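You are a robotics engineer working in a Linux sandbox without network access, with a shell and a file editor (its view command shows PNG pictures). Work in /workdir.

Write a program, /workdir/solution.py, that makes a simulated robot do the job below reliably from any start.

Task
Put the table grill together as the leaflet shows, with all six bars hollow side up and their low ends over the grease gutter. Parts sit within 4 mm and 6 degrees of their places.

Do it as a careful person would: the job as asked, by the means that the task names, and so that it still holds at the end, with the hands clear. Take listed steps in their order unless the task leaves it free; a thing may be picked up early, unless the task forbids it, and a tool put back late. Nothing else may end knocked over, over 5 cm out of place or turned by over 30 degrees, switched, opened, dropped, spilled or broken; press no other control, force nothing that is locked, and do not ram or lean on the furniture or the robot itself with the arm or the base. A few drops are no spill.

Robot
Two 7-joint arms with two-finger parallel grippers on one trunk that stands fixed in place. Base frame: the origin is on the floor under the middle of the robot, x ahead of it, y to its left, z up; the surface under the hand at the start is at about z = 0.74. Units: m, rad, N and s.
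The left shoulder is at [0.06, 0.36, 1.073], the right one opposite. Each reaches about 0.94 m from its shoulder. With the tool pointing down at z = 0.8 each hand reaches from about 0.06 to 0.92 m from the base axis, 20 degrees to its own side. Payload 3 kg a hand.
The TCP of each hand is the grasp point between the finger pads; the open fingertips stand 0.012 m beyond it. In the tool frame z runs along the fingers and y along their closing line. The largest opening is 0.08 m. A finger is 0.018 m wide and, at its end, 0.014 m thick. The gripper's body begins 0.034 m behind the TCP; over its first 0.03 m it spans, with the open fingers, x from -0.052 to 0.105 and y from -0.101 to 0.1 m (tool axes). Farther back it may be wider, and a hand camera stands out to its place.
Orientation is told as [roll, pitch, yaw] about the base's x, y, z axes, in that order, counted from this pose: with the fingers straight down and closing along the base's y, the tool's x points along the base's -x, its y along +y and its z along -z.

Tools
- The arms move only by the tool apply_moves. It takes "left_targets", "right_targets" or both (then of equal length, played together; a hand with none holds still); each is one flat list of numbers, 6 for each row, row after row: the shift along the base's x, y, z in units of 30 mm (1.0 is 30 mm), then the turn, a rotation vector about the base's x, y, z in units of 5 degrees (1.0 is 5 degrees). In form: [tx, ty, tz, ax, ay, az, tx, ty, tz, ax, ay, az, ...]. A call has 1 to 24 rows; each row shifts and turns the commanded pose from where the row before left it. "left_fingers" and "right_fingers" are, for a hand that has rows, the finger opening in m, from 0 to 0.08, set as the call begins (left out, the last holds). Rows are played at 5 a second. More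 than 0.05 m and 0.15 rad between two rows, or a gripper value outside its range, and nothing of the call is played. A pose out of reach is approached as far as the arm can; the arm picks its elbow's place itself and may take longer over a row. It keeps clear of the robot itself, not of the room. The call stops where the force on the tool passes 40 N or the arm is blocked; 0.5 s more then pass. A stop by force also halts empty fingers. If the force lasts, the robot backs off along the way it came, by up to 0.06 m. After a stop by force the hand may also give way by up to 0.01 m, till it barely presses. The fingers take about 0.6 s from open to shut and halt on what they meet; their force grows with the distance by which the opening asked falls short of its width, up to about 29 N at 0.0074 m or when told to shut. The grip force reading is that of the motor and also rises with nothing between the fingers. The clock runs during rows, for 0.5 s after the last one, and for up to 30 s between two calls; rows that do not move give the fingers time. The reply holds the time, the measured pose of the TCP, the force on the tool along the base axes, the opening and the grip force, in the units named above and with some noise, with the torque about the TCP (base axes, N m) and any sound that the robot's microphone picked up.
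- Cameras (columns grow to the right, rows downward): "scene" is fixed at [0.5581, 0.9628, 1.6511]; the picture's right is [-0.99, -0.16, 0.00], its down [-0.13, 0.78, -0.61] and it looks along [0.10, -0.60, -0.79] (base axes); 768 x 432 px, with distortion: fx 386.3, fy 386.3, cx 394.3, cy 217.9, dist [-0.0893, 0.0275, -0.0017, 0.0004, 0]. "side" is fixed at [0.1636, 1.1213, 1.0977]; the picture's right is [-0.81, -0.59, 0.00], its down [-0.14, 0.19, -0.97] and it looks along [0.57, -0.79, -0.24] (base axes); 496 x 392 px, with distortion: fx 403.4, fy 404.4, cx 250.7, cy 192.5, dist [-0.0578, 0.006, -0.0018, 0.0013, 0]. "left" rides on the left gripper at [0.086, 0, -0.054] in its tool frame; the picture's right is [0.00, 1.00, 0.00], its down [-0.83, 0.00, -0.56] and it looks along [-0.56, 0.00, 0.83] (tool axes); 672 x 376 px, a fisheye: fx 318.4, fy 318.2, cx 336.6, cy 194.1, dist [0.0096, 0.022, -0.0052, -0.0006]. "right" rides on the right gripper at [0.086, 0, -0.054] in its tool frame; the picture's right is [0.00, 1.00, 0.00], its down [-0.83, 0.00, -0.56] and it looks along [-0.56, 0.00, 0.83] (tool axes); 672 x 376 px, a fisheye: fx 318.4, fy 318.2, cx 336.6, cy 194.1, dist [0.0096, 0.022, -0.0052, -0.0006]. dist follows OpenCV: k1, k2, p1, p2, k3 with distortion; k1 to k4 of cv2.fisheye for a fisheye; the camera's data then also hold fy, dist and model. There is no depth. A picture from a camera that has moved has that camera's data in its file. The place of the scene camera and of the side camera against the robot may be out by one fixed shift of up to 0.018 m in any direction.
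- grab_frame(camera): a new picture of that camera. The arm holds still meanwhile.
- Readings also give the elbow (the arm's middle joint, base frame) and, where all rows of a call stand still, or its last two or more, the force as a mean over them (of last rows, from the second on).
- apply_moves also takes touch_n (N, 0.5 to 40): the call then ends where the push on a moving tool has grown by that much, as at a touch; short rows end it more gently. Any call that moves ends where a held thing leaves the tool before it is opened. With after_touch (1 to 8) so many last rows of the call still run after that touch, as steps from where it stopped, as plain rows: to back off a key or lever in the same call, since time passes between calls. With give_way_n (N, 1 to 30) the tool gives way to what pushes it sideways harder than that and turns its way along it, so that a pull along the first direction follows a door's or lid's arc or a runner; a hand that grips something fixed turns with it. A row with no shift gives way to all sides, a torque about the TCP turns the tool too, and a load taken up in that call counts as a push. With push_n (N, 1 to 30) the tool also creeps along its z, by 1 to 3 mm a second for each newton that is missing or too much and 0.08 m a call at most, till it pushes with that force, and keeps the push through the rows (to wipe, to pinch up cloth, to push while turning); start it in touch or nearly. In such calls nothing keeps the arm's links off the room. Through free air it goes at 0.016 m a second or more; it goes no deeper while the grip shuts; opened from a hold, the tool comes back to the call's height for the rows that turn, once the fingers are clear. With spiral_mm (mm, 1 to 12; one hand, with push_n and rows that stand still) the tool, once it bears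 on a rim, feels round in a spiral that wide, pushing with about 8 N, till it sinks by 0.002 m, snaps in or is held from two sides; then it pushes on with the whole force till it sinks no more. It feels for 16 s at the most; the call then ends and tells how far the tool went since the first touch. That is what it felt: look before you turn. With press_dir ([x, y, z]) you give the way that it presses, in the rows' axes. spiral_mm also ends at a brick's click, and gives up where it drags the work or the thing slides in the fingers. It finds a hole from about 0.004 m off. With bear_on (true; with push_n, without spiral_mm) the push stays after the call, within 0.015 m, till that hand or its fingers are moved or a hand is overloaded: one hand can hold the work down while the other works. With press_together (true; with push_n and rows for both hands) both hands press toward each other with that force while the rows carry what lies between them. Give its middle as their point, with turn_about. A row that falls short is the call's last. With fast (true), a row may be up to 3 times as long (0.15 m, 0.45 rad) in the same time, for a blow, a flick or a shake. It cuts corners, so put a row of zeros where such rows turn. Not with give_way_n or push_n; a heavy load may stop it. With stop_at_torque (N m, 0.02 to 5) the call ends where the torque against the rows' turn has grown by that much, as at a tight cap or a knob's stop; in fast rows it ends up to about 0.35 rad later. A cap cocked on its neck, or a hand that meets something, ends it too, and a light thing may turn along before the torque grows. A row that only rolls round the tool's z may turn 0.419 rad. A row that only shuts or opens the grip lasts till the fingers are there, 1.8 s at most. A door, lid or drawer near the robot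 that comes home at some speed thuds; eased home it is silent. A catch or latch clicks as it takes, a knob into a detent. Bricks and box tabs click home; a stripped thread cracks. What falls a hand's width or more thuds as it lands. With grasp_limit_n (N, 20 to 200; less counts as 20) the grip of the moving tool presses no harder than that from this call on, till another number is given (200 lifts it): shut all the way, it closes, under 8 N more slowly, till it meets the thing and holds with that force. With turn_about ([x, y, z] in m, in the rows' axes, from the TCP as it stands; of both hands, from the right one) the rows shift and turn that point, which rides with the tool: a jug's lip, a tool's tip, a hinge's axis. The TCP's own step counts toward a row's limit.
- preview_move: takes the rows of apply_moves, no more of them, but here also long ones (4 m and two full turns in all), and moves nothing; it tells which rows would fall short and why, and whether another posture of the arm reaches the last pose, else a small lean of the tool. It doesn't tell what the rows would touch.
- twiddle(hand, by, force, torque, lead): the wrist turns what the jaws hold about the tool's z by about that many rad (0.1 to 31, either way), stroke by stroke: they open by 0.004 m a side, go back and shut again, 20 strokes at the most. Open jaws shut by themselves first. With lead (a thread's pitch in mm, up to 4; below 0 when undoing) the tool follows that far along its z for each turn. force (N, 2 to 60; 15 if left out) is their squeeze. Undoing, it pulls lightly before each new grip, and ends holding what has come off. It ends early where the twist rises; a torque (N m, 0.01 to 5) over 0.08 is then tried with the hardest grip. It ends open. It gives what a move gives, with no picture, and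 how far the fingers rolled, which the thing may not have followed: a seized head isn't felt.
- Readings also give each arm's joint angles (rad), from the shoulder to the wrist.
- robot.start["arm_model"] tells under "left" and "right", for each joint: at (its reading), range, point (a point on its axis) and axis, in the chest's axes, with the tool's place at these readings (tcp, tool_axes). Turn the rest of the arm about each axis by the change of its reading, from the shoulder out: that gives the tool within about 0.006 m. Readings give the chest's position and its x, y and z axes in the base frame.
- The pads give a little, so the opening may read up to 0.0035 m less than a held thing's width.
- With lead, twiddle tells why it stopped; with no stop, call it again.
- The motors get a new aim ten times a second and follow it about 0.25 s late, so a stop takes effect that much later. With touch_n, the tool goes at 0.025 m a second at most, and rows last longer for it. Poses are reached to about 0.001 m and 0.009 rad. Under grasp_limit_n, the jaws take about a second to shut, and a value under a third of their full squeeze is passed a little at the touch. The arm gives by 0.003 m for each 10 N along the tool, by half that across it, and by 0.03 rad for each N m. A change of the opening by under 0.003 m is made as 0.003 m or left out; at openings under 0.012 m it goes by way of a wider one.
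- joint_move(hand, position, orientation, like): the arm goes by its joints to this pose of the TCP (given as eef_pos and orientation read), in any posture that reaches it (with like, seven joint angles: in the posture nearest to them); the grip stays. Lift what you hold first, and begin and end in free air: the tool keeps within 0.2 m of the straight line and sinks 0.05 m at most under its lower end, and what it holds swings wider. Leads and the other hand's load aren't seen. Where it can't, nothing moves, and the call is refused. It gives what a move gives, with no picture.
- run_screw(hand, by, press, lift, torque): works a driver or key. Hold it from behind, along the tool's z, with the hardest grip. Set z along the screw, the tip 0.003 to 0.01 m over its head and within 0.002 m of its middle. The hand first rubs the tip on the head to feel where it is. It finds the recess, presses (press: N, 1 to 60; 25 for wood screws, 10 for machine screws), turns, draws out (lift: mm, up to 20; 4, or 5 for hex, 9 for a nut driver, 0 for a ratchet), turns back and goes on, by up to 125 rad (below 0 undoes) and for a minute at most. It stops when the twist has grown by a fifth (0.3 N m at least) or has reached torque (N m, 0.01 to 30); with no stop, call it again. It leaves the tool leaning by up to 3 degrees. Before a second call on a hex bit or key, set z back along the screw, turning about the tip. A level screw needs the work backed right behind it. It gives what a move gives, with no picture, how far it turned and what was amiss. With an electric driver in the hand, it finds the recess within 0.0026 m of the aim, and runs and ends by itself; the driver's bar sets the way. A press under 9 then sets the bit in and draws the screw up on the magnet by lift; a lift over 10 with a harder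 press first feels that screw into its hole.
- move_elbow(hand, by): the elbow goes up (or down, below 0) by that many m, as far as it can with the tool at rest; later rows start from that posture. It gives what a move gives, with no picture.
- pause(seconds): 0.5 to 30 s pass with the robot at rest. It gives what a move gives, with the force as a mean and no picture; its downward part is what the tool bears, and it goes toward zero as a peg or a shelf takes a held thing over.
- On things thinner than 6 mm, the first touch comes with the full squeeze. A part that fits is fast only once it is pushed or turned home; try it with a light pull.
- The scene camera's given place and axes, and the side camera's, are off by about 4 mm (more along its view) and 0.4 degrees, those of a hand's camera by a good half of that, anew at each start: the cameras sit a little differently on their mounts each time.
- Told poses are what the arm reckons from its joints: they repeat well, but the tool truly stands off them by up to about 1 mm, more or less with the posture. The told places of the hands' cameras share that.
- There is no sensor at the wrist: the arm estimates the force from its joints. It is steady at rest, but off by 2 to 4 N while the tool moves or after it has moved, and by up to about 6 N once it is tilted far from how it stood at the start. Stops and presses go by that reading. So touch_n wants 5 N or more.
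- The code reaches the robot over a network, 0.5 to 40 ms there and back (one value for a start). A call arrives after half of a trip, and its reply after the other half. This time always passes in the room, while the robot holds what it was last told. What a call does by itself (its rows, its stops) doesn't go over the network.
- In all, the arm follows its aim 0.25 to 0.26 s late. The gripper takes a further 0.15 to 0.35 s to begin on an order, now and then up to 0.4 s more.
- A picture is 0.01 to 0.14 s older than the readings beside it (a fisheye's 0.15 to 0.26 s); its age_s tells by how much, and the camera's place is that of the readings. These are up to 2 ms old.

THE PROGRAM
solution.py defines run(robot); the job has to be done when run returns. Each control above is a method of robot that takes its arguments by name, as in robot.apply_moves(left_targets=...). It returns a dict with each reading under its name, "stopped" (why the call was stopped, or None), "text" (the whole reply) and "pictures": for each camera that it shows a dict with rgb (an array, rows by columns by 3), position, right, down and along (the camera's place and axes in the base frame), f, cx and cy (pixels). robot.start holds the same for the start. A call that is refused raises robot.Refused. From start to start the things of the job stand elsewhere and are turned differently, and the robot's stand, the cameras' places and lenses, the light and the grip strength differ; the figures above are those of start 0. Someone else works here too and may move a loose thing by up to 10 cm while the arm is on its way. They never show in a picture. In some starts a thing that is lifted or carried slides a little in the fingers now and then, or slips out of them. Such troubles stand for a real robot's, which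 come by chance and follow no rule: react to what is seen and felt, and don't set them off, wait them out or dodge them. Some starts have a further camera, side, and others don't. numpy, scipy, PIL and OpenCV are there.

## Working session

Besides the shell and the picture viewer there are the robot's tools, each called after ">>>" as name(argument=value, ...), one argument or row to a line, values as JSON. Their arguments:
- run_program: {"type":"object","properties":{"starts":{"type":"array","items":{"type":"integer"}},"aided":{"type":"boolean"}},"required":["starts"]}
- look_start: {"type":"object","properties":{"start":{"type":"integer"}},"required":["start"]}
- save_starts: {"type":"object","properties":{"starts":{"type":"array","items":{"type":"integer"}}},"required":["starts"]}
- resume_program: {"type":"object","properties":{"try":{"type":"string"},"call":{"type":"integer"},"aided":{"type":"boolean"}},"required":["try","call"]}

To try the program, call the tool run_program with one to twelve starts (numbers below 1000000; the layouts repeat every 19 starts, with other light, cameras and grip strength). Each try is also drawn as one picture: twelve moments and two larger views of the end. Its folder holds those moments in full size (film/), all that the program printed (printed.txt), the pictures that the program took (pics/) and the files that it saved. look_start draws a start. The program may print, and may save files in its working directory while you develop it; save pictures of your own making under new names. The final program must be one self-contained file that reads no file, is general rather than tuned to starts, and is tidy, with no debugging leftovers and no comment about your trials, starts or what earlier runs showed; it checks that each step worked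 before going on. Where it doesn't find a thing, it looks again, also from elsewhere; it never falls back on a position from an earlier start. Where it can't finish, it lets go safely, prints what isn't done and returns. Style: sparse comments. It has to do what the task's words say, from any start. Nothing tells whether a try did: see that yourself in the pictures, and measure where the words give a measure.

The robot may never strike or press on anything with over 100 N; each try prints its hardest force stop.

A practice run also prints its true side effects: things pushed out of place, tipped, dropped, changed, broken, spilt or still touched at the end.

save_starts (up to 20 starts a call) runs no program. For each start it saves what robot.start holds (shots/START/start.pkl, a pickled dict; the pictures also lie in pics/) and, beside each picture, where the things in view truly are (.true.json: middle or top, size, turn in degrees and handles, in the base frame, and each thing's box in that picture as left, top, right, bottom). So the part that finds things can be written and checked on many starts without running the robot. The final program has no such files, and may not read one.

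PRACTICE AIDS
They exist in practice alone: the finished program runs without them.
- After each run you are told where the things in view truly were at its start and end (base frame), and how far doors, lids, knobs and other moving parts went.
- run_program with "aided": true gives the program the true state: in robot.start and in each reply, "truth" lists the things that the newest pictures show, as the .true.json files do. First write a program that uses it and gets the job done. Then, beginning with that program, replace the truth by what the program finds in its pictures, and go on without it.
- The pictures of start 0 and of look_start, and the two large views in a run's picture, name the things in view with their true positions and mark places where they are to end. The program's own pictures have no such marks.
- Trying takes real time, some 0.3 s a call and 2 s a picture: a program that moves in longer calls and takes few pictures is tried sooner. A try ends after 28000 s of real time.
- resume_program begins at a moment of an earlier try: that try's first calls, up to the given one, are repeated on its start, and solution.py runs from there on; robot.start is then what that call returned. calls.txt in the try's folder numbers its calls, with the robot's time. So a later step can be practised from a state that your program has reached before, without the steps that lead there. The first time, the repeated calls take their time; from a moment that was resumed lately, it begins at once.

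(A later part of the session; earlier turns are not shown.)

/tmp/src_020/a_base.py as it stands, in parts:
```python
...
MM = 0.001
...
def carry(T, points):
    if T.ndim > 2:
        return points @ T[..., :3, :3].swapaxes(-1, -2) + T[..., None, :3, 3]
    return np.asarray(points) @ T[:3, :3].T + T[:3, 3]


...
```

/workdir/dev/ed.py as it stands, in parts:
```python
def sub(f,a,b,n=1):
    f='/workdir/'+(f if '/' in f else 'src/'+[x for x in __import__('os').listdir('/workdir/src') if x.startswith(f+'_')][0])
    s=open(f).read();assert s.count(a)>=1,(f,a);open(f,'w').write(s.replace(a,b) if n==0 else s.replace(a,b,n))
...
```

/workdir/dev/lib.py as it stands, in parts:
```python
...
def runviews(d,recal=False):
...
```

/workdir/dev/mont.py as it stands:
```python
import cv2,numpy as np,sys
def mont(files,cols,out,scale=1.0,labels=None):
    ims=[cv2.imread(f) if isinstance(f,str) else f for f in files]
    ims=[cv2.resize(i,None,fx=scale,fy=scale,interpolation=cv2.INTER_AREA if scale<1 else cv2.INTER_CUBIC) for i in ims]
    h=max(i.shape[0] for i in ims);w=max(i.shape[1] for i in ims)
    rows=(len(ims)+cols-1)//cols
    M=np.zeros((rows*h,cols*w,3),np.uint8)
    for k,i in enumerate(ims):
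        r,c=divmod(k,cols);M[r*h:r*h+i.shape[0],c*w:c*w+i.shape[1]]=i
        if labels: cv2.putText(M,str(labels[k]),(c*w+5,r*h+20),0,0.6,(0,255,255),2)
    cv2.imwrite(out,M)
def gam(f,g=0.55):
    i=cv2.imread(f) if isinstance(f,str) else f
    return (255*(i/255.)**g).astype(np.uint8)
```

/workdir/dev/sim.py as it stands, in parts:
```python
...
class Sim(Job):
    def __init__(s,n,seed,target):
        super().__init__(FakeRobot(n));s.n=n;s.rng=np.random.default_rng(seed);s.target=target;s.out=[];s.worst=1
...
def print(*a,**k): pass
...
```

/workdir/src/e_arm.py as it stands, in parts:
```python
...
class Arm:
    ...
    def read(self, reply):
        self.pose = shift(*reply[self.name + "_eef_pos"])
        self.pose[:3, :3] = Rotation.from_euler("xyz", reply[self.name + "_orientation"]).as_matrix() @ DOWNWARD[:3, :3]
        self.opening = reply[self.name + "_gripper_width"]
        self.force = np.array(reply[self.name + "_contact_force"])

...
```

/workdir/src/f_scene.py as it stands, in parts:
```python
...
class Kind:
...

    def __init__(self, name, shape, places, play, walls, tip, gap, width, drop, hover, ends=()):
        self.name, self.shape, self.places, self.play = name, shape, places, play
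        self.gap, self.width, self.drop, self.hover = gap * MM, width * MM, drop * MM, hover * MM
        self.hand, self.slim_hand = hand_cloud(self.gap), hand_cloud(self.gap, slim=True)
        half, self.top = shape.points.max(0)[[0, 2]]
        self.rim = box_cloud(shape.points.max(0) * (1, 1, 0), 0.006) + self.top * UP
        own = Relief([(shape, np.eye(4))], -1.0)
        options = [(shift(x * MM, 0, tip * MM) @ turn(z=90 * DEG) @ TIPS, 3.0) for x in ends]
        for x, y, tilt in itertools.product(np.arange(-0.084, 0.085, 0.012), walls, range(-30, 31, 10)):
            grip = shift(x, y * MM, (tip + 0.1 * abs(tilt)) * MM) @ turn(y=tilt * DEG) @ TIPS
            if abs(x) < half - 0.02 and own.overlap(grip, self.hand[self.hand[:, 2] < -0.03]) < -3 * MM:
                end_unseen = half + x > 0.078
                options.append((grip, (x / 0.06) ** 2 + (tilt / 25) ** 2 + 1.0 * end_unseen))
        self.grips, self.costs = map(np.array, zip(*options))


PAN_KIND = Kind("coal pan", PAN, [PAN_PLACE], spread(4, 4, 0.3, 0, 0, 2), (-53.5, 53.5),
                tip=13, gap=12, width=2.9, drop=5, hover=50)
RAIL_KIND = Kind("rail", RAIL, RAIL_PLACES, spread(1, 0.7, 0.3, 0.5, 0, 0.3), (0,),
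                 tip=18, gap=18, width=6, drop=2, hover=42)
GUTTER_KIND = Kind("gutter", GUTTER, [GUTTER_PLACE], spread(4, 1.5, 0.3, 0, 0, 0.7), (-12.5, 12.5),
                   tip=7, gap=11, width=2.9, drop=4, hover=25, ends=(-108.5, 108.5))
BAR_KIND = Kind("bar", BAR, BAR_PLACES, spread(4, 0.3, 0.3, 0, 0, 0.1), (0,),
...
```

View /workdir/start0/pics/000_scene.png

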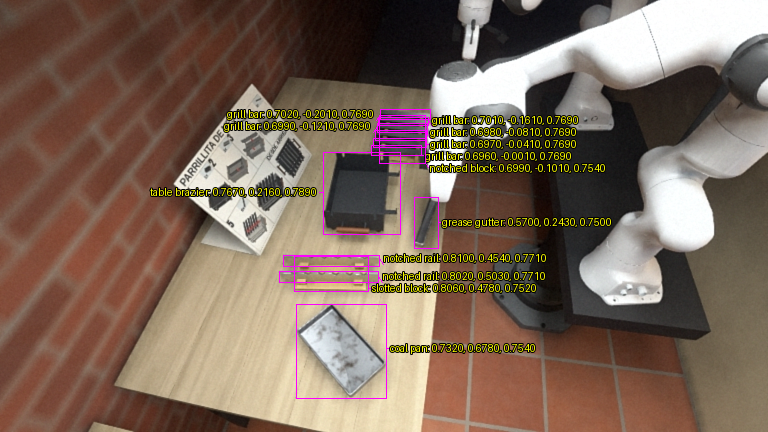

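```bash
cd /workdir && cat dev/lib.py dev/ed.py dev/grade.py dev/grips.py dev/mkresume.py; cat exp/x9.py; ls; ls runs* 2>/dev/null | tail -5; nproc
```

```text
import sys,json,glob,re,pickle,os,time
src=''.join(open(f).read() for f in sorted(glob.glob('/workdir/src/[a-z]_*.py')))
exec(compile(src,'all_src','exec'),globals())
from mont import mont,gam
NOM=None
def nominal(p,tool):
    return inv(tool)@from_vector(np.r_[p['position'],Rotation.from_matrix(np.array([p['right'],p['down'],p['along']]).T).as_rotvec()])
def loadview(f,mount,opening,tool):
    f=f[:-4] if f.endswith('.png') else f
    p=json.load(open(f+'.json'));p['rgb']=cv2.imread(f+'.png')[...,::-1].copy()
    v=View(p,tool,opening,nominal(p,tool) if mount is None else mount);v.name=os.path.basename(f)
    return v
def overlay(v,items,scale=2,g=0.6,r=2.5,blockers=()):
    im=gam(np.clip(v.image[...,::-1],0,255).astype(np.uint8),g);im=cv2.resize(im,None,fx=scale,fy=scale,interpolation=cv2.INTER_CUBIC)
    for sh,T in items:
        e=Edges(v,sh,T,3,blockers);d,q=e.nearest(r)
        for p,dd,qq,o in zip(e.pixels,d,q,e.outline):
            c=(0,255,0) if qq>0.2 and abs(dd)<0.7 else (0,255,255) if qq>0.2 else (0,0,255)
            cv2.circle(im,tuple(int(round(a*16)) for a in (p+0.5)*scale-0.5),16,c,-1,cv2.LINE_AA,4)
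    return im
def tpose(c,yaw,z=0.74): return shift(c[0],c[1],z)@turn(z=yaw*DEG)
def toolpose(pos,ori):
    T=shift(*pos);T[:3,:3]=Rotation.from_euler('xyz',ori).as_matrix()@DOWNWARD[:3,:3];return T
def startviews(s):
    st=pickle.load(open(f'/workdir/shots/{s}/start.pkl','rb'));V=[]
    for h in ('left','right'):
        V.append(View(st['pictures'][h],toolpose(st[h+'_eef_pos'],st[h+'_orientation']),st[h+'_gripper_width'],nominal(st['pictures'][h],toolpose(st[h+'_eef_pos'],st[h+'_orientation']))))
    return V
def truth(s):
    out=[]
    for f in glob.glob(f'/workdir/shots/{s}/pics/*.true.json'):
        for t in json.load(open(f))['things']:
            if not any(o['name']==t['name'] and o['centre']==t['centre'] for o in out): out.append(t)
    return out
def layout(s):
    T=truth(s);g=lambda n:[t for t in T if t['name']==n];L={}
    t=g('table brazier')[0];L['brazier']=tpose(t['centre'],t['yaw'])@shift(y=0.018)
    t=g('coal pan')[0];L['pan']=tpose(t['centre'],t['yaw'])
    t=g('grease gutter')[0];L['gutter']=tpose(t['centre'],t['yaw'])
    r=g('notched rail');L['rails']=tpose(np.mean([t['centre'] for t in r],0),r[0]['yaw'])
    r=g('grill bar');L['bars']=tpose(np.mean([t['centre'] for t in r],0),r[0]['yaw']+90)
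    return L
def perr(A,B,sym=True):
    d=to_vector(inv(B)@A);y=wrap(yaw_of(A)-yaw_of(B))
    if sym: y=wrap(2*y)/2
    return np.r_[(A[:3,3]-B[:3,3])/MM,y/DEG]
class FakeRobot:
    def __init__(s,n): s.start=pickle.load(open(f'/workdir/shots/{n}/start.pkl','rb'))
EDGE={4:.57,5:.57,9:.57,10:.57,7:.62}
def truescene(s):
    L=layout(s);return Scene((EDGE.get(s,.52),0),L['brazier'],L['bars'],L['rails'],L['pan'],L['gutter'])
def runviews(d,recal=False):
    d=glob.glob('/workdir/runs/'+d+'*')[0];log=json.load(open(d+'/log.json'))
    F=[f for f in sorted(glob.glob(d+'/pics/*.png')) if re.search(r'_(left|right)\.png',f) and not os.path.basename(f).startswith('000')]
    last={l['arm']:np.array(l['mount']) for l in log}
    if recal or last['left'].shape!=(4,4):
        if recal or not os.path.exists(d+'/mounts.pkl'):
            for a in last:
                I=[i for i in range(6) if log[i]['arm']==a];m=loadview(F[I[0]],None,0.08,np.array(log[I[0]]['tool'])).mount
                calibrate([loadview(F[i],m,log[i]['opening'],np.array(log[i]['tool'])) for i in I]);last[a]=m
            pickle.dump(last,open(d+'/mounts.pkl','wb'))
        last=pickle.load(open(d+'/mounts.pkl','rb'))
    class L(dict):
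        def __missing__(s,i):
            l=log[i];v=loadview(F[i],last[l['arm']],l['opening'],np.array(l['tool']));v.n=i;s[i]=v;return v
    V=L();V.files=F;V.log=log;V.dir=d;V.mounts=last
    V.fits=json.load(open(d+'/fits.json')) if os.path.exists(d+'/fits.json') else []
    V.snaps=json.load(open(d+'/snaps.json')) if os.path.exists(d+'/snaps.json') else []
    return V
def runs(*pre): return [os.path.basename(d) for p in pre for d in sorted(glob.glob('/workdir/runs/'+p+'*'))]
def viewscene(V,i):
    """The scene as the program knew it at the last snapshot before view i."""
    s=[x for x in V.snaps if x['view']<=i]
    if not s: return None
    s=s[-1];I=np.eye(4);S=Scene(tuple(s['front']),I,I,I,I,I)
    arm=Arm.__new__(Arm);arm.pose=V[i].tool;arm.name=V.log[i]['arm']
    for t,d in zip(S.things,s['things']):
        c=d['carrier'];t.seat=np.array(d['seat']);t.place=d['place'];t.lost=d['lost']
        t.carrier=None if c is None else arm if isinstance(c,str) else S.things[c]
    return S
def truecentre(V,i,thing):
    """The true centre (and yaw) nearest to the thing in view i, or None."""
    key=thing.name.split()[-1];mid=middle(thing,thing.pose)
    c=[t for t in V.log[i].get('truth',[]) if key in t[0] and 'block' not in t[0]]
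    return min(c,key=lambda t:np.linalg.norm(t[1]-mid))[1:3] if c else None
def middle(thing,pose): return carry(pose,[0,0,thing.kind.top/2] if thing.kind else [0,-0.018,0.049])
SH=dict(brazier=BRAZIER,pan=PAN,gutter=GUTTER,rail=RAIL,bar=BAR)
def snapscene(V,call,arms):
    s=[x for x in json.load(open(V.dir+'/snaps.json')) if x['call']<=call][-1]
    I=np.eye(4);S=Scene(tuple(s['front']),I,I,I,I,I)
    for t,d in zip(S.things,s['things']):
        c=d['carrier'];t.seat=np.array(d['seat']);t.place=d['place'];t.lost=d['lost']
        t.carrier=None if c is None else {a.name:a for a in arms}[c] if isinstance(c,str) else S.things[c]
    return S
def fakearms(n=0):
    R=FakeRobot(n);return [Arm(R,'left'),Arm(R,'right')]
def fmt(T):
    v=to_vector(T);return '%s %s'%((v[:3]/MM).round(1),(v[3:]/DEG).round(1))
np.set_printoptions(suppress=True,precision=3,linewidth=200)
def sub(f,a,b,n=1):
    f='/workdir/'+(f if '/' in f else 'src/'+[x for x in __import__('os').listdir('/workdir/src') if x.startswith(f+'_')][0])
    s=open(f).read();assert s.count(a)>=1,(f,a);open(f,'w').write(s.replace(a,b) if n==0 else s.replace(a,b,n))
def between(f,a,b,new):
    f='/workdir/'+(f if '/' in f else 'src/'+[x for x in __import__('os').listdir('/workdir/src') if x.startswith(f+'_')][0])
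    s=open(f).read();i=s.index(a);j=s.index(b,i) if b else len(s);open(f,'w').write(s[:i]+new+s[j:])
"""grade.py RUN : errors of the parts in the brazier's frame, from the truth logged in aided runs"""
import sys,glob,json,re,numpy as np
for d in sorted(glob.glob('runs/%s*'%sys.argv[1])):
    L=[l for l in json.load(open(d+'/log.json')) if 'truth' in l]
    tr=open(d+'/trace.txt').read()
    note=' | '.join(l[3:] for l in tr.split('\n') if l.startswith('!!'))
    extra=' '.join('%s%d'%(k,len(re.findall('^'+k,tr,re.M))) for k in ('drag','nudge','adjust','find') if re.search('^'+k,tr,re.M))
    if not L: print(d[5:],extra,note);continue
    T=L[-1]['truth'];g=lambda n:[t for t in T if n in t[0] and 'block' not in t[0]]
    if not g('brazier') or len(g('bar'))<6 or not g('pan') or not g('gutter'): print(d[5:],'incomplete',extra,note);continue
    b=g('brazier')[0];a=np.radians(b[2])
    bars=np.array([t[1] for t in g('bar')])[:,:2];u=np.linalg.svd(bars-bars.mean(0))[2][0];a2=np.arctan2(u[1],u[0])
    R=np.array([[np.cos(a),np.sin(a)],[-np.sin(a),np.cos(a)]])
    loc=lambda t:np.r_[R@(np.array(t[1][:2])-b[1][:2])*1000-[0,18],t[1][2]*1000]
    f=lambda v:'(%s)'%','.join('%.0f'%x for x in v)
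    E={'pan':[loc(g('pan')[0])-[0,0,778]],'gut':[loc(g('gutter')[0])-[0,-99.5,808]],'rail':[loc(t)-([0,60,831] if loc(t)[1]>0 else [0,-60,823]) for t in g('rail')]}
    E['bar']=[v-[x,-12,846] for v,x in zip(sorted((loc(t) for t in g('bar')),key=lambda v:v[0]),np.linspace(-90,90,6))]
    worst=max(np.linalg.norm(e) for v in E.values() for e in v)
    print(d[5:],'worst %.1f'%worst,'pan',f(E['pan'][0]),'gut',f(E['gut'][0]),'rail',*map(f,E['rail']),'bar y',f([e[1] for e in E['bar']]),extra,note)
import sys,glob,re
rows={}
for d in sorted(sum([glob.glob('runs/%s*'%a) for a in sys.argv[1:]],[])):
    cur=None
    for l in open(d+'/trace.txt'):
        m=re.match(r'pick (\w+) ([a-z ]+) \[(.*?)\] \[(.*?)\]',l)
        if m:
            g=[float(x) for x in m[3].split()];r=[abs(float(x)) for x in m[4].split()]
            tilt=round(min(abs(180-max(r)),90)/10)*10 if r[2]<3 and r[0]<100 else round(r[2]/1.57/10)*10
            cur=[d[-3:],abs(round(g[0])),tilt,[],''];rows.setdefault(m[2],[]).append(cur)
        elif cur and 'truth held' in l:
            t=re.search(r'tilt (\d+)',l);cur[3].append(t[1] if t else '?')
        elif cur and ('left the tool' in l or 'askew' in l): cur[4]='LOST'
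for k,v in rows.items():
    if k=='bar': v=[c for c in v if c[1]>20 or c[4] or any(t not in '?45' for t in c[3])]
    print(k,'; '.join('%s x%d/%d t%s%s'%(c[0],c[1],c[2],max(c[3] or ['-']),c[4]) for c in sorted(v,key=lambda c:c[1]) if k!='rail' or c[1]))
import sys,json,glob,pickle
d=glob.glob('/workdir/runs/'+sys.argv[1]+'*')[0];call=int(sys.argv[2])
s=[x for x in json.load(open(d+'/snaps.json')) if x['call']<=call][-1]
n=int(d.split('start')[-1].split('_')[0])
st=pickle.load(open(f'/workdir/shots/{n%19}/start.pkl','rb'))
import numpy as np
def plain(x):
    if isinstance(x,dict): return {k:plain(v) for k,v in x.items()}
    if isinstance(x,(list,tuple,np.ndarray)): return [plain(v) for v in x]
    return x.item() if hasattr(x,'item') else x
s['extra']=s.get('extra') or {k:plain(st[k]) for k in ('arm_model','chest position')}
open('/workdir/exp/state.py','w').write('STATE='+repr(s)+'''
def restore(self):
    if not JOB: JOB.append(self)
    I=np.eye(4);S=self.scene=Scene(tuple(STATE['front']),I,I,I,I,I)
    for a,m in zip(self.arms,STATE['mounts']): a.mount[:]=m
    for t,d in zip(S.things,STATE['things']):
        c=d['carrier'];t.seat=np.array(d['seat']);t.place=d['place'];t.lost=d['lost']
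        t.carrier=None if c is None else {a.name:a for a in self.arms}[c] if isinstance(c,str) else S.things[c]
    for k in ('goal','origin'):
        b=STATE.get(k)
        if b: setattr(self,k,Berth(np.array(b[0]),None if b[1] is None else S.things[b[1]],b[2]))
    self.arranged=True
    if 'after_restore' in globals(): after_restore(self)
Job.survey=restore
_spy=Spy.__init__
def spy(s,r):
    _spy(s,r);s.start=dict(STATE['extra'],**r.start);NCALL[0]=%d
Spy.__init__=spy
'''%call)
print('snapshot at call',s['call'])
def run(robot):
    A=Arm.__new__(Arm);A.robot=robot;A.name='left';A.side=1;A.shoulder=np.array([0.06,0.36,1.073]);A.read(robot.start);A.aim=A.pose
    t0=robot.start['clock']
    def show(tag,r):
        A.read(r);g=robot.grab_frame(camera='left');T=[t for t in g['truth'] if 'pan' in t['name']]
        t=min(T,key=lambda t:np.linalg.norm(t['centre']-A.pose[:3,3]))
        print(tag,'t%.1f'%(r['clock']-t0),'z%.0f'%((A.pose[2,3]-.74)/MM),t['centre'],(carry(inv(A.pose),t['centre'])/MM).round(0),'tilt',t['tilt'],'w%.1f'%(A.opening/MM),'g%.0f'%r['left_gripper_force'],A.force,str(r['stopped'])[:20])
    show('0',robot.pause(seconds=0.5))
    for i in range(12):
        show(i,robot.apply_moves(left_targets=[0,0,0.4,0,0,0]))
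        if A.opening<1*MM: break
dev
exp
pics
runs
shots
solution.py
src
start0
023_start116
023_start117
024_start108
025_start108
026_start110
2
```

```bash
cd /workdir && python3 dev/grips.py 02 01 2>/dev/null | cut -c1-1500; ls runs | tr '\n' ' '
```

```text
002_start0 003_start10 003_start4 005_start13 006_start13 007_start11 008_start0 009_start0 010_start0 011_start1 011_start2 012_start2 013_start3 013_start4 013_start5 013_start6 013_start7 013_start8 014_start6 015_start6 016_start6 017_start6 018_start6 019_start6 020_start100 020_start101 020_start102 020_start103 020_start104 020_start105 022_start106 023_start107 023_start108 023_start109 023_start110 023_start111 023_start112 023_start113 023_start114 023_start115 023_start116 023_start117 024_start108 025_start108 026_start110 
```

```bash
cd /workdir && python3 dev/grips.py 020 022 023 2>&1 | cut -c1-1500; OMP_NUM_THREADS=1 V=1 timeout 550 python3 -c "
import sys;sys.path.insert(0,'dev');sys.argv=['sim','none','0'];exec(open('dev/sim.py').read())" 2>&1 | cut -c1-220
```

```text
gutter 101 x0/0 t?; 100 x36/0 t?; 100 x36/0 t?; 101 x36/0 t?; 102 x36/0 t?; 102 x36/0 t?; 104 x36/0 t?LOST; 104 x36/0 t-; 105 x36/0 t?; 110 x36/0 t3; 112 x36/0 t0; 113 x36/0 t1; 113 x36/0 t1; 114 x36/0 t1; 115 x36/0 t0; 116 x36/0 t1; 117 x36/0 t0; 106 x38/10 t1; 111 x38/10 t1; 112 x38/10 t1; 103 x58/10 t?; 105 x108/0 t?; 115 x108/0 t1
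coal pan 101 x22/10 t?; 102 x22/10 t?; 103 x22/10 t?; 104 x22/10 t-LOST; 104 x22/10 t?; 105 x22/10 t?; 106 x22/10 t0; 108 x22/10 t1; 109 x22/10 t1; 110 x22/10 t-LOST; 110 x22/10 t1; 111 x22/10 t1; 112 x22/10 t1; 113 x22/10 t1; 114 x22/10 t1; 115 x22/10 t0; 116 x22/10 t0; 117 x22/10 t2; 100 x50/10 t?; 107 x50/10 t1
rail 102 x10/10 t?; 100 x12/0 t?; 116 x12/0 t0; 117 x26/10 t0; 101 x60/0 t?; 102 x60/0 t?; 106 x60/0 t2; 109 x60/0 t34LOST; 114 x60/0 t1; 107 x62/10 t-LOST; 108 x62/10 t-LOST; 111 x74/10 t1
bar 102 x22/10 t?; 100 x24/0 t?; 100 x24/0 t?; 100 x24/0 t?; 100 x24/0 t?; 100 x24/0 t?; 100 x24/0 t?; 101 x24/0 t?; 101 x24/0 t?; 101 x24/0 t?; 101 x24/0 t?; 101 x24/0 t?; 101 x24/0 t?; 102 x24/0 t?; 102 x24/0 t?; 103 x24/0 t?; 103 x24/0 t?; 103 x24/0 t?; 103 x24/0 t?; 103 x24/0 t?; 106 x24/0 t4; 106 x24/0 t3; 106 x24/0 t4; 110 x24/0 t4; 110 x24/0 t7; 111 x24/0 t4; 111 x24/0 t4; 111 x24/0 t4; 111 x24/0 t4; 112 x24/0 t4; 112 x24/0 t3; 112 x24/0 t4; 112 x24/0 t4; 112 x24/0 t1; 113 x24/0 t4; 113 x24/0 t5; 113 x24/0 t4; 113 x24/0 t4; 113 x24/0 t4; 113 x24/0 t4; 114 x24/0 t4; 114 x24/0 t4; 115 x24/0 t4; 115 x24/0 t4; 116 x24/0 t4; 102 x26/10 t?; 103 x26/10 t?; 105 x26/10 t?; 106 x26/10 t4; 110 x26/10 t4; 110 x26/10 t4; 111 x26/10 t4; 114 x26/10 t4; 115 x26/10 t4; 116 x26/10 t4; 116 x26/10 t4; 117 x26/10 t4; 117 x26/10 t4; 102 x28/20 t?; 105 x28/20 t?; 110 x28/20 t7; 111 x28/20 t4; 114 x28/20 t-; 114 x28/20 t-; 112 x36/0 t4; 114 x36/0 t4; 105 x38/10 t?; 105 x38/10 t?; 105 x38/10 t?; 105 x38/10 t?; 106 x38/10 t4; 114 x38/10 t4; 116 x38/10 t4; 116 x38/10 t4; 102 x40/20 t?; 106 x40/20 t4; 114 x40/20 t25; 115 x40/20 t4; 116 x40/20 t4; 115 x42/30 t4; 117 x42/30 t4; 117 x42/30 t4; 117 x42/30 t4; 110 x76/20 t4; 115 x78/30 t4
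0 ok c0L(-24,10) r1L(-0,0) r0L(-60,0) g0L(-36,-0) b0L(-36,-10) b4L(-24,0) b3L(-24,0) b2L(-24,-10) b1L(-36,-10) b5R(-24,-20) 3s
1 ok g-R(-108,-0) dragL(-8,-8) c0L(-24,10) r1L(-0,0) r0L(-0,0) g0L(-36,-0) b5R(-24,0) b3R(-24,0) b4R(-24,0) b1R(-36,-20) b2R(-24,-10) b0L(-36,-30) 11s
2 ok dragL(-4,4) c0L(-24,10) r0L(-0,0) r1L(12,0) g0R(-36,0) b2L(-24,-10) b1L(-36,-10) b3R(-24,-20) b4R(-24,-10) b5R(-24,0) b0L(-36,-20) 5s
3 ok g-R(-36,-0) dragL(-12,-0) c0L(-24,10) r0L(-0,0) r1L(-0,0) g0R(-36,-0) b2R(-24,0) b5R(-24,0) b4R(-24,0) b3R(-24,0) b1R(-24,-10) b0R(-24,-20) 9s
4 ok c0L(-24,10) r1L(-0,0) r0L(-60,-10) g0L(-36,-10) b3L(-24,0) b2L(-24,-0) b1L(-24,0) b0L(-24,-20) b5R(-36,-20) b4R(-36,-30) 3s
5 ok g-R(-36,0) dragL(-16,4) c0L(-48,-10) r0L(-0,0) r1L(24,0) g0R(-36,0) b4R(-24,0) b2R(-24,0) b5R(-24,0) b3R(-24,0) b1R(-24,0) b0R(-24,0) 10s
6 ok g-L(-36,10) dragL(-16,-0) c0L(-24,10) r1L(-0,0) r0L(-60,-0) g0L(-36,0) b4R(-24,0) b3R(-24,0) b5R(-24,0) b2R(-24,0) b1L(-24,0) b0L(-36,0) 10s
7 ok g-L(-36,0) dragL(-18,2) c0L(-36,10) r0L(-60,0) r1L(-36,20) g0L(-36,0) b5R(-24,0) b1R(-24,-20) b2R(-24,-10) b3R(-24,0) b4R(-24,0) b0L(-24,-30) 8s
8 ok dragL(-12,-2) c0L(-24,10) r0L(-0,0) r1L(-0,0) g0L(108,-0) b1R(-24,0) b2R(-24,0) b0R(-24,0) b5L(-24,-0) b3L(-24,-0) b4L(-24,0) 10s
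9 ok g-L(-36,0) dragL(-12,-0) c0L(-24,10) r0L(-0,0) r1L(-0,0) g0L(-36,0) b5R(-24,0) b1R(-24,0) b4R(-24,0) b3R(-24,0) b2R(-24,0) b0R(-24,0) 9s
10 ok g-L(-108,0) dragL(-10,-0) c0L(-24,10) r1L(-0,0) r0L(-0,0) g0L(-36,0) b0R(-24,-10) b1L(-24,-10) b2L(-24,-10) b3L(-36,-10) b4L(-36,-10) b5L(-36,-10) 10s
11 ok c0L(-24,10) r1L(-0,0) r0L(-60,0) g0R(-36,-0) b3R(-24,0) b4R(-24,0) b5R(-24,0) b2R(-24,-10) b1R(-36,-10) b0R(-36,-20) 5s
12 ok dragL(-8,2) c0L(-48,-10) r0L(-60,0) r1L(-60,0) g0L(-36,0) b4L(-24,0) b3L(-24,0) b2L(-24,0) b1L(-24,-10) b5R(-36,-10) b0L(-24,-20) 5s
13 ok dragL(-8,-0) c0L(-24,10) r1L(24,0) r0L(-60,-10) g0L(-36,0) b0L(-24,0) b1L(-24,0) b5R(-24,0) b4R(-24,0) b3R(-24,0) b2R(-24,-10) 5s
14 ok c0L(-24,10) r1L(-0,0) r0L(-60,0) g0R(-36,-0) b5R(-24,-0) b4L(-24,0) b3L(-24,0) b2L(-24,0) b1L(-24,-10) b0L(-24,-10) 2s
15 ok c0L(-24,10) r1L(-0,0) r0L(-0,0) g0L(-36,-0) b3R(-36,-30) b4R(-24,-20) b5R(-24,-10) b1L(-36,-20) b2L(-24,-10) b0L(-72,-30) 5s
16 ok dragL(-4,4) c0L(-24,10) r1L(-0,0) r0L(-72,-10) g0L(-36,-10) b5L(-24,0) b2L(-24,0) b4L(-24,0) b3L(-24,0) b1L(-24,-10) b0L(-24,-20) 6s
17 ok g-R(-36,-10) dragR(-10,-0) c0L(-24,10) r0L(-0,0) r1L(-0,0) g0L(-36,-0) b3R(-24,0) b1R(-24,0) b4R(-24,0) b0R(-24,0) b5R(-24,0) b2R(-24,-0) 10s
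18 ok g-L(-36,-0) dragL(-14,-4) c0L(-24,10) r1L(-0,0) r0L(-0,0) g0L(-36,-0) b4R(-24,0) b3R(-24,0) b2R(-24,0) b5R(-24,0) b1R(-24,0) b0R(-24,0) 11s
```

```bash
cd /workdir && cat > /tmp/e.py <<'P'
import sys;sys.path.insert(0,'/workdir/dev')
from ed import *
sub('f','def __init__(self, name, shape, places, play, walls, tip, gap, width, drop, hover, ends=()):','def __init__(self, name, shape, places, play, walls, lever, tip, gap, width, drop, hover, ends=()):')
sub('f','if abs(x) < half - 0.02 and own','if abs(x) < lever * MM and own')
sub('f','''(-53.5, 53.5),
                tip=13''','''(-53.5, 53.5),
                lever=62, tip=13''')
sub('f','''(0,),
                 tip=18''','''(0,),
                 lever=26, tip=18''')
sub('f','''(-12.5, 12.5),
                   tip=7''','''(-12.5, 12.5),
                   lever=86, tip=7''')
sub('f','''(0,),
                tip=7.5''','''(0,),
                lever=74, tip=7.5''')
P
python3 /tmp/e.py; OMP_NUM_THREADS=1 V=1 timeout 550 python3 -c "
import sys;sys.path.insert(0,'dev');sys.argv=['sim','none','0'];exec(open('dev/sim.py').read())" 2>&1 | sed 's/ b[0-9].*) / /' | cut -c1-220
```

```text
0 ok c0L(-24,10) r1L(-0,0) r0L(-12,-10) g0L(-36,-0) 3s
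1 ok g-R(-108,-0) dragL(-8,-8) c0L(-24,10) r1L(-0,0) r0L(-0,0) g0L(-36,-0) 10s
2 ok dragL(-4,4) c0L(-24,10) r0L(-0,0) r1L(12,0) g0R(-36,0) 5s
3 ok g-R(-36,-0) dragL(-12,-0) c0L(-24,10) r0L(-0,0) r1L(-0,0) g0R(-36,-0) 8s
4 ok c0L(-24,10) r1L(-0,0) r0L(12,20) g0L(-36,-10) 3s
5 ok g-R(-36,0) dragL(-16,4) c0L(-48,-10) r0L(-0,0) r1L(24,0) g0R(-36,0) 9s
6 ok g-L(-36,10) dragL(-18,-0) c0L(-24,10) r0L(-0,0) r1L(24,10) g0L(-36,0) 9s
7 ok g-L(-36,0) dragL(-18,2) dragL(0,-4) dragL(0,4) c0L(-36,10) r0L(-0,-10) r1L(-24,20) g0L(-36,0) 11s
8 ok dragL(-12,-2) c0L(-24,10) r0L(-0,0) r1L(-0,0) g0L(108,-0) 9s
9 ok g-L(-36,0) dragL(-12,-0) c0L(-24,10) r0L(-0,0) r1L(-0,0) g0L(-36,0) 8s
10 ok g-L(-108,0) dragL(-10,-0) c0L(-24,10) r1L(-0,0) r0L(-0,0) g0L(-36,0) 10s
11 ok c0L(-24,10) r0L(-24,-10) r1L(24,30) g0R(-36,-0) 4s
12 ok dragL(-6,2) c0L(-48,-10) r0L(-24,0) r1L(-24,0) g0L(-36,0) 5s
13 ok dragL(-8,-2) c0L(-24,10) r1L(-0,0) r0L(-24,-10) g0L(-36,0) 5s
14 ok c0L(-24,10) r1L(-0,0) r0L(-24,-10) g0R(-36,-0) 2s
15 ok c0L(-24,10) r1L(-0,0) r0L(-0,0) g0L(-36,-0) 5s
16 ok g-L(-36,-0) dragL(-20,2) c0L(-24,10) r0L(-0,0) r1L(-0,0) g0R(-36,0) 8s
17 ok g-R(-36,-10) dragR(-10,-0) c0L(-24,10) r0L(-0,0) r1L(-0,0) g0L(-36,-0) 9s
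18 ok g-L(-36,-0) dragL(-14,-4) c0L(-24,10) r1L(-0,0) r0L(-0,0) g0L(-36,-0) 9s
```

```bash
cd /workdir && cat > /tmp/e.py <<'P'
import sys;sys.path.insert(0,'/workdir/dev')
from ed import *
sub('f','(x / 0.06) ** 2 + (tilt / 25) ** 2','(1.25 * x / lever / MM) ** 2 + (tilt / 25) ** 2')
sub('f','lever=26','lever=38')
P
python3 /tmp/e.py; grep -n '!!' runs/023_start114/trace.txt; n=$(grep -n '!!' runs/023_start114/trace.txt | head -1 | cut -d: -f1); sed -n "$((n-14)),$((n+45))p" runs/023_start114/trace.txt | cut -c1-170
```

```text
353:!! Trouble the fingers did not get hold of the bar
364:!! Trouble the fingers did not get hold of the bar
     fit brazier+ v [67] d [-0.3  0.4 -0.8] [-0.  0. -0.] sup 0.89 0.89 n 791 err [0.1 0.1 0.2 0.  0.  0. ]
     fit bar v [67] d [0.2 0.  0.1] [ 0. -0. -0.] sup 0.84 0.84 n 96 err [0.3 0.1 0.3 0.  0.  0.1]
  => error bar 0 [ 0.2 -0.2  0. ] [ 0. -0.  0.]
pick right bar [-28.1   0.   20.8] [  0. 160.   0.] berth(brazier 5 [ 90.  -12.   98.4] [ 3. -3. 90.]) call 232 t 476 cpu 42
       play 234 right ok None miss [-0.1 -0.7  0.3] [ 0.  -0.1 -0. ] F [0.4 0.5 0.4] w 26.8
     fit bar stand+ v [68] d [-1.8 -2.5 -0.2] [ 0.  -0.  -0.2] sup 0.97 0.97 n 71 err [0.3 0.1 0.5 0.  0.  0.1]
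       play 237 right ok 7.0 miss [-0.1 -0.1 -0.1] [-0.   0.  -0.1] F [ 0.  -1.3  0.8] w 26.8
     fit bar stand+ v [68, 69] d [0.1 0.  0.2] [-0.  0.  0.] sup 0.76 0.47 n 121 err [0.3 0.1 0.4 0.  0.  0.1]
     fit bar v [68, 69] d [ 0.   0.  -0.4] [-0.   0.3  0. ] sup 0.76 0.54 n 169 err [0.2 0.2 0.4 0.9 0.2 0.1]
       stopped 240 stopped in row 3 (right hand): the force on the tool changed by as much as was asked; the commanded pose now lies on the row's line, as far along as th
       play 240 right STOP 7.0 miss [-1.6  0.6 -3.2] [ 0.1  0.2 -0.1] F [ 0.9 -0.4  2. ] w 26.7
       play 241 right ok 7.0 miss [-1.4  0.6 -2.9] [-0.1 -0.2 -0. ] F [ 1.1 -0.2  7.8] w 26.8
       play 242 right ok None miss [-1.  -1.  -2.3] [ 0.1 -0.3  0.1] F [ 1.2 -2.2  8.2] w 2.1
       play 243 right ok None miss [-0.5 -0.6 -1.7] [ 0.  -0.2  0.1] F [ 1.5 -0.1  0.9] w 27.0
!! Trouble the fingers did not get hold of the bar
pick right bar [28.1 -0.  20.8] [-177.3    0.    31.3] berth(brazier 5 [ 90.  -12.   98.4] [  3.   3. -90.]) call 243 t 492 cpu 43
       play 245 right ok None miss [-1.9  0.4  2.3] [-0.1  0.3  0. ] F [ 1.  -0.6  0.8] w 27.0
     fit bar stand+ v [70] d [-0.3  4.2  0.1] [-0.  -0.  -0.2] sup 0.61 0.61 n 71 err [0.4 0.2 0.8 0.  0.  0.2]
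       play 247 right ok None miss [-0.2  0.2  2.3] [-0.2  0.1 -0.2] F [0.8 0.5 1.3] w 27.0
       play 248 right ok 7.0 miss [-0.2  1.   2.1] [-0.2  0.1 -0.2] F [ 1.1 -0.6  1.1] w 27.0
     fit bar stand+ v [70, 71] d [-0.1 -0.1 -0.3] [ 0.   0.  -0.1] sup 0.58 0.61 n 120 err [0.3 0.1 0.5 0.  0.  0.1]
     fit bar v [70, 71] d [ 0.  -0.1 -0.5] [-0.2  0.  -0.1] sup 0.62 0.66 n 169 err [0.3 0.2 0.4 0.9 0.2 0.1]
       play 251 right ok 7.0 miss [-0.5  0.4  1.2] [0.1 0.1 0.1] F [0.8 0.4 0.6] w 27.2
       play 252 right ok None miss [-0.4  0.5  0.6] [0.1 0.1 0.1] F [ 0.6 -0.9  1.2] w 18.7
       play 253 right ok None miss [-0.2  0.3  0.5] [0.1 0.1 0. ] F [ 0.8 -0.4  0.9] w 26.7
!! Trouble the fingers did not get hold of the bar
pick left bar [-40.1   0.   20.8] [  0. 160.   0.] berth(brazier 5 [ 90.  -12.   98.4] [ 3. -3. 90.]) call 253 t 508 cpu 43
       play 256 left ok None miss [-1.6 -0.3 -0.4] [ 0.4 -0.  -0.1] F [ 0.8  0.3 -2.1] w 27.6
     fit bar stand+ v [72] d [ 4.3 -2.2  0. ] [ 0.  -0.   1.5] sup 0.88 0.88 n 73 err [0.4 0.2 0.7 0.  0.  0.1]
       play 259 left ok 7.0 miss [-0.6 -0.3  0.1] [-0.1  0.2 -0.1] F [-1.2  2.1 -2.9] w 27.6
     fit bar stand+ v [72, 73] d [-0.2 -0.   1.3] [-0.  0. -0.] sup 0.82 0.73 n 118 err [0.3 0.1 0.4 0.  0.  0.1]
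     fit bar v [72, 73] d [-0.4 -0.   0.7] [ 0.1  0.1 -0.1] sup 0.85 0.87 n 163 err [0.3 0.2 0.3 0.9 0.2 0.1]
       play 262 left ok 7.0 miss [-0.4 -0.4  0. ] [0.1 0.1 0.3] F [-1.2  1.5 -3.5] w 27.6
       play 263 left ok None miss [-0.3 -0.1 -0.1] [0.1 0.1 0.1] F [-1.5  2.3 -3.7] w 22.5
place left bar berth(brazier 5 [ 90.  -12.   98.4] [ 3. -3. 90.]) call 264 t 525 cpu 43
   truth held 74 bar [-30.1  -3.2  21.5] off [-4.4 -3.2  3.2] tilt 25 h 34
     fit bar v [74] d [ 0.3  0.1 -0.3] [ 0.2 -0.   0.1] sup 0.60 0.60 n 44 err [0.5 0.2 0.5 0.7 0.2 0.2]
     fit bar v [74] d [ 6.  -0.9 -1.9] [-1.5 -1.3 -0.6] sup 0.66 0.66 n 43 err [0.6 0.2 0.7 0.9 0.3 0.3]
     fit brazier+ v [74] d [ 0.2 -0.9  0.2] [ 0.  -0.   0.3] sup 0.92 0.92 n 565 err [0.1 0.1 0.1 0.  0.  0.1]
       play 268 left ok 7.0 miss [ 0.3 -0.1  0.7] [ 0.1 -0.2  0.1] F [-0.9  0.8 -4. ] w 22.5
   truth held 75 bar [-29.8  -3.   21.1] off [-5.2 -3.1  3.7] tilt 25 h 34
     fit bar v [75] d [-0.2  0.3  0.2] [ 0.3 -0.6  0.3] sup 0.70 0.70 n 45 err [0.5 0.2 0.5 0.7 0.2 0.2]
     fit bar v [75] d [ 1.5 -0.8  0.5] [-0.8 -1.7 -0.2] sup 0.61 0.61 n 45 err [0.6 0.2 0.7 0.8 0.2 0.3]
     fit brazier+ v [74, 75] d [-0.1 -0.2  0.8] [-0.  -0.  -0.1] sup 0.88 0.90 n 962 err [0.1 0.1 0.1 0.  0.  0. ]
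       play 271 left ok 7.0 miss [ 0.2 -0.2  0.5] [-0.2 -0.3 -0.2] F [ 1.8  1.4 -2.2] w 22.5
   truth held 76 bar [-29.9  -3.   21.3] off [-4.8 -3.3  3.5] tilt 25 h 32
     fit bar v [76] d [-1.7 -0.4 -0.9] [-0.4 -0.4 -0.2] sup 0.69 0.69 n 45 err [0.4 0.2 0.5 0.7 0.2 0.2]
     fit bar v [76] d [-4.8 -0.5  0.5] [-0.7 -2.3 -0.3] sup 0.74 0.74 n 47 err [0.4 0.2 0.6 0.9 0.2 0.3]
     fit brazier+ v [74, 76] d [ 0.  -0.1  0.9] [ 0. -0. -0.] sup 0.88 0.91 n 966 err [0.1 0.1 0.1 0.  0.  0. ]
let_go left bar berth(brazier 5 [ 90.  -12.   98.4] [ 3. -3. 90.]) call 272 t 538 cpu 45
       play 273 left ok None miss [ 0.6 -0.6 -0.1] [0.2 0.3 0.2] F [-0.8  2.2 -3.1] w 27.6
inspect left ['bar', 'bar', 'bar', 'bar', 'bar', 'bar'] call 274 t 541 cpu 45
     fit brazier+ v [77] d [-0.1  1.5  0. ] [-0.   0.  -0.1] sup 0.91 0.91 n 748 err [0.1 0.1 0.2 0.  0.  0. ]
     fit bar v [77] d [-5.5 -0.5  0.1] [ 0.  0. -0.] sup 0.86 0.86 n 106 err [0.2 0.2 0.3 0.  0.  0.1]
     fit bar v [77] d [ 0.3  0.1 -0. ] [-0.  0. -0.] sup 0.97 0.97 n 106 err [0.2 0.1 0.3 0.  0.  0.1]
     fit bar v [77] d [-0.1 -0.1 -0.1] [0. 0. 0.] sup 0.95 0.95 n 96 err [0.2 0.1 0.3 0.  0.  0.1]
     fit bar v [77] d [ 0.2  0.1 -0.1] [-0.  0.  0.] sup 0.92 0.92 n 90 err [0.2 0.1 0.3 0.  0.  0.1]
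     fit bar v [77] d [ 1.5 -0.  -0.1] [0. 0. 0.] sup 0.86 0.86 n 106 err [0.2 0.1 0.3 0.  0.  0.1]
     fit bar v [77] d [ 0.7 -0.1 -0.1] [ 0. -0.  0.] sup 0.95 0.95 n 106 err [0.2 0.1 0.3 0.  0.  0.1]
     fit brazier+ v [77, 78] d [ 0.2 -0.1 -0. ] [-0.  0.  0.] sup 0.93 0.92 n 1555 err [0.  0.1 0.1 0.  0.  0. ]
```

```bash
cd /workdir && cat dev/show.py; OMP_NUM_THREADS=1 python3 - <<'P'
import sys;sys.path.insert(0,'dev')
from lib import *
V=runviews('023_start114')
for i in range(60,74):
    T=[t for t in V.log[i].get('truth',[]) if 'bar' in t[0] and t[1][2]<0.8]
    F=[f for f in V.fits if f['views'][-1]==i and f['shape'] in('bar',) and f['pose'][2][3]<0.8]
    print(i,V.log[i]['arm'],[(t[1],t[2],t[3]) for t in T],[(carry(np.array(f['pose']),[0,0,.0076])).round(4) for f in F])
P
cd dev && OMP_NUM_THREADS=1 python3 show.py 023_start114 68o 69o 70o 71o
```

```text
from lib import *
V=runviews(sys.argv[1]);ims=[];lab=[]
for a in sys.argv[2:]:
    i=int(a.rstrip('o'))
    items=[(SH[f['shape']],np.array(f['pose'])) for f in V.fits if f['views'][-1]==i and f['shape'] in SH] if a.endswith('o') else []
    ims.append(overlay(V[i],items,1.4,0.6));lab.append(a)
mont(ims,2,'m1.png',1,lab)
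60 left [([0.701, -0.161, 0.769], -88.0, 0), ([0.702, -0.201, 0.769], -88.0, 0)] [array([ 0.703, -0.161,  0.769])]
61 left [([0.702, -0.201, 0.769], -88.0, 0)] []
62 left [([0.702, -0.201, 0.769], -88.0, 0)] []
63 left [([0.702, -0.201, 0.769], -88.0, 0)] []
64 left [([0.702, -0.201, 0.769], -88.0, 0)] []
65 left [([0.702, -0.201, 0.769], -88.0, 0)] []
66 left [([0.702, -0.201, 0.769], -88.0, 0)] []
67 left [([0.702, -0.201, 0.769], -88.0, 0)] []
68 right [([0.702, -0.201, 0.769], -88.0, 0)] []
69 right [([0.702, -0.201, 0.769], -88.0, 0)] [array([ 0.703, -0.203,  0.768])]
70 right [([0.704, -0.199, 0.773], -88.0, 45)] []
71 right [([0.704, -0.199, 0.773], -88.0, 45)] [array([ 0.702, -0.199,  0.767])]
72 left [([0.704, -0.203, 0.773], -86.0, 23)] []
73 left [([0.704, -0.203, 0.773], -86.0, 23)] [array([ 0.708, -0.201,  0.77 ])]
```

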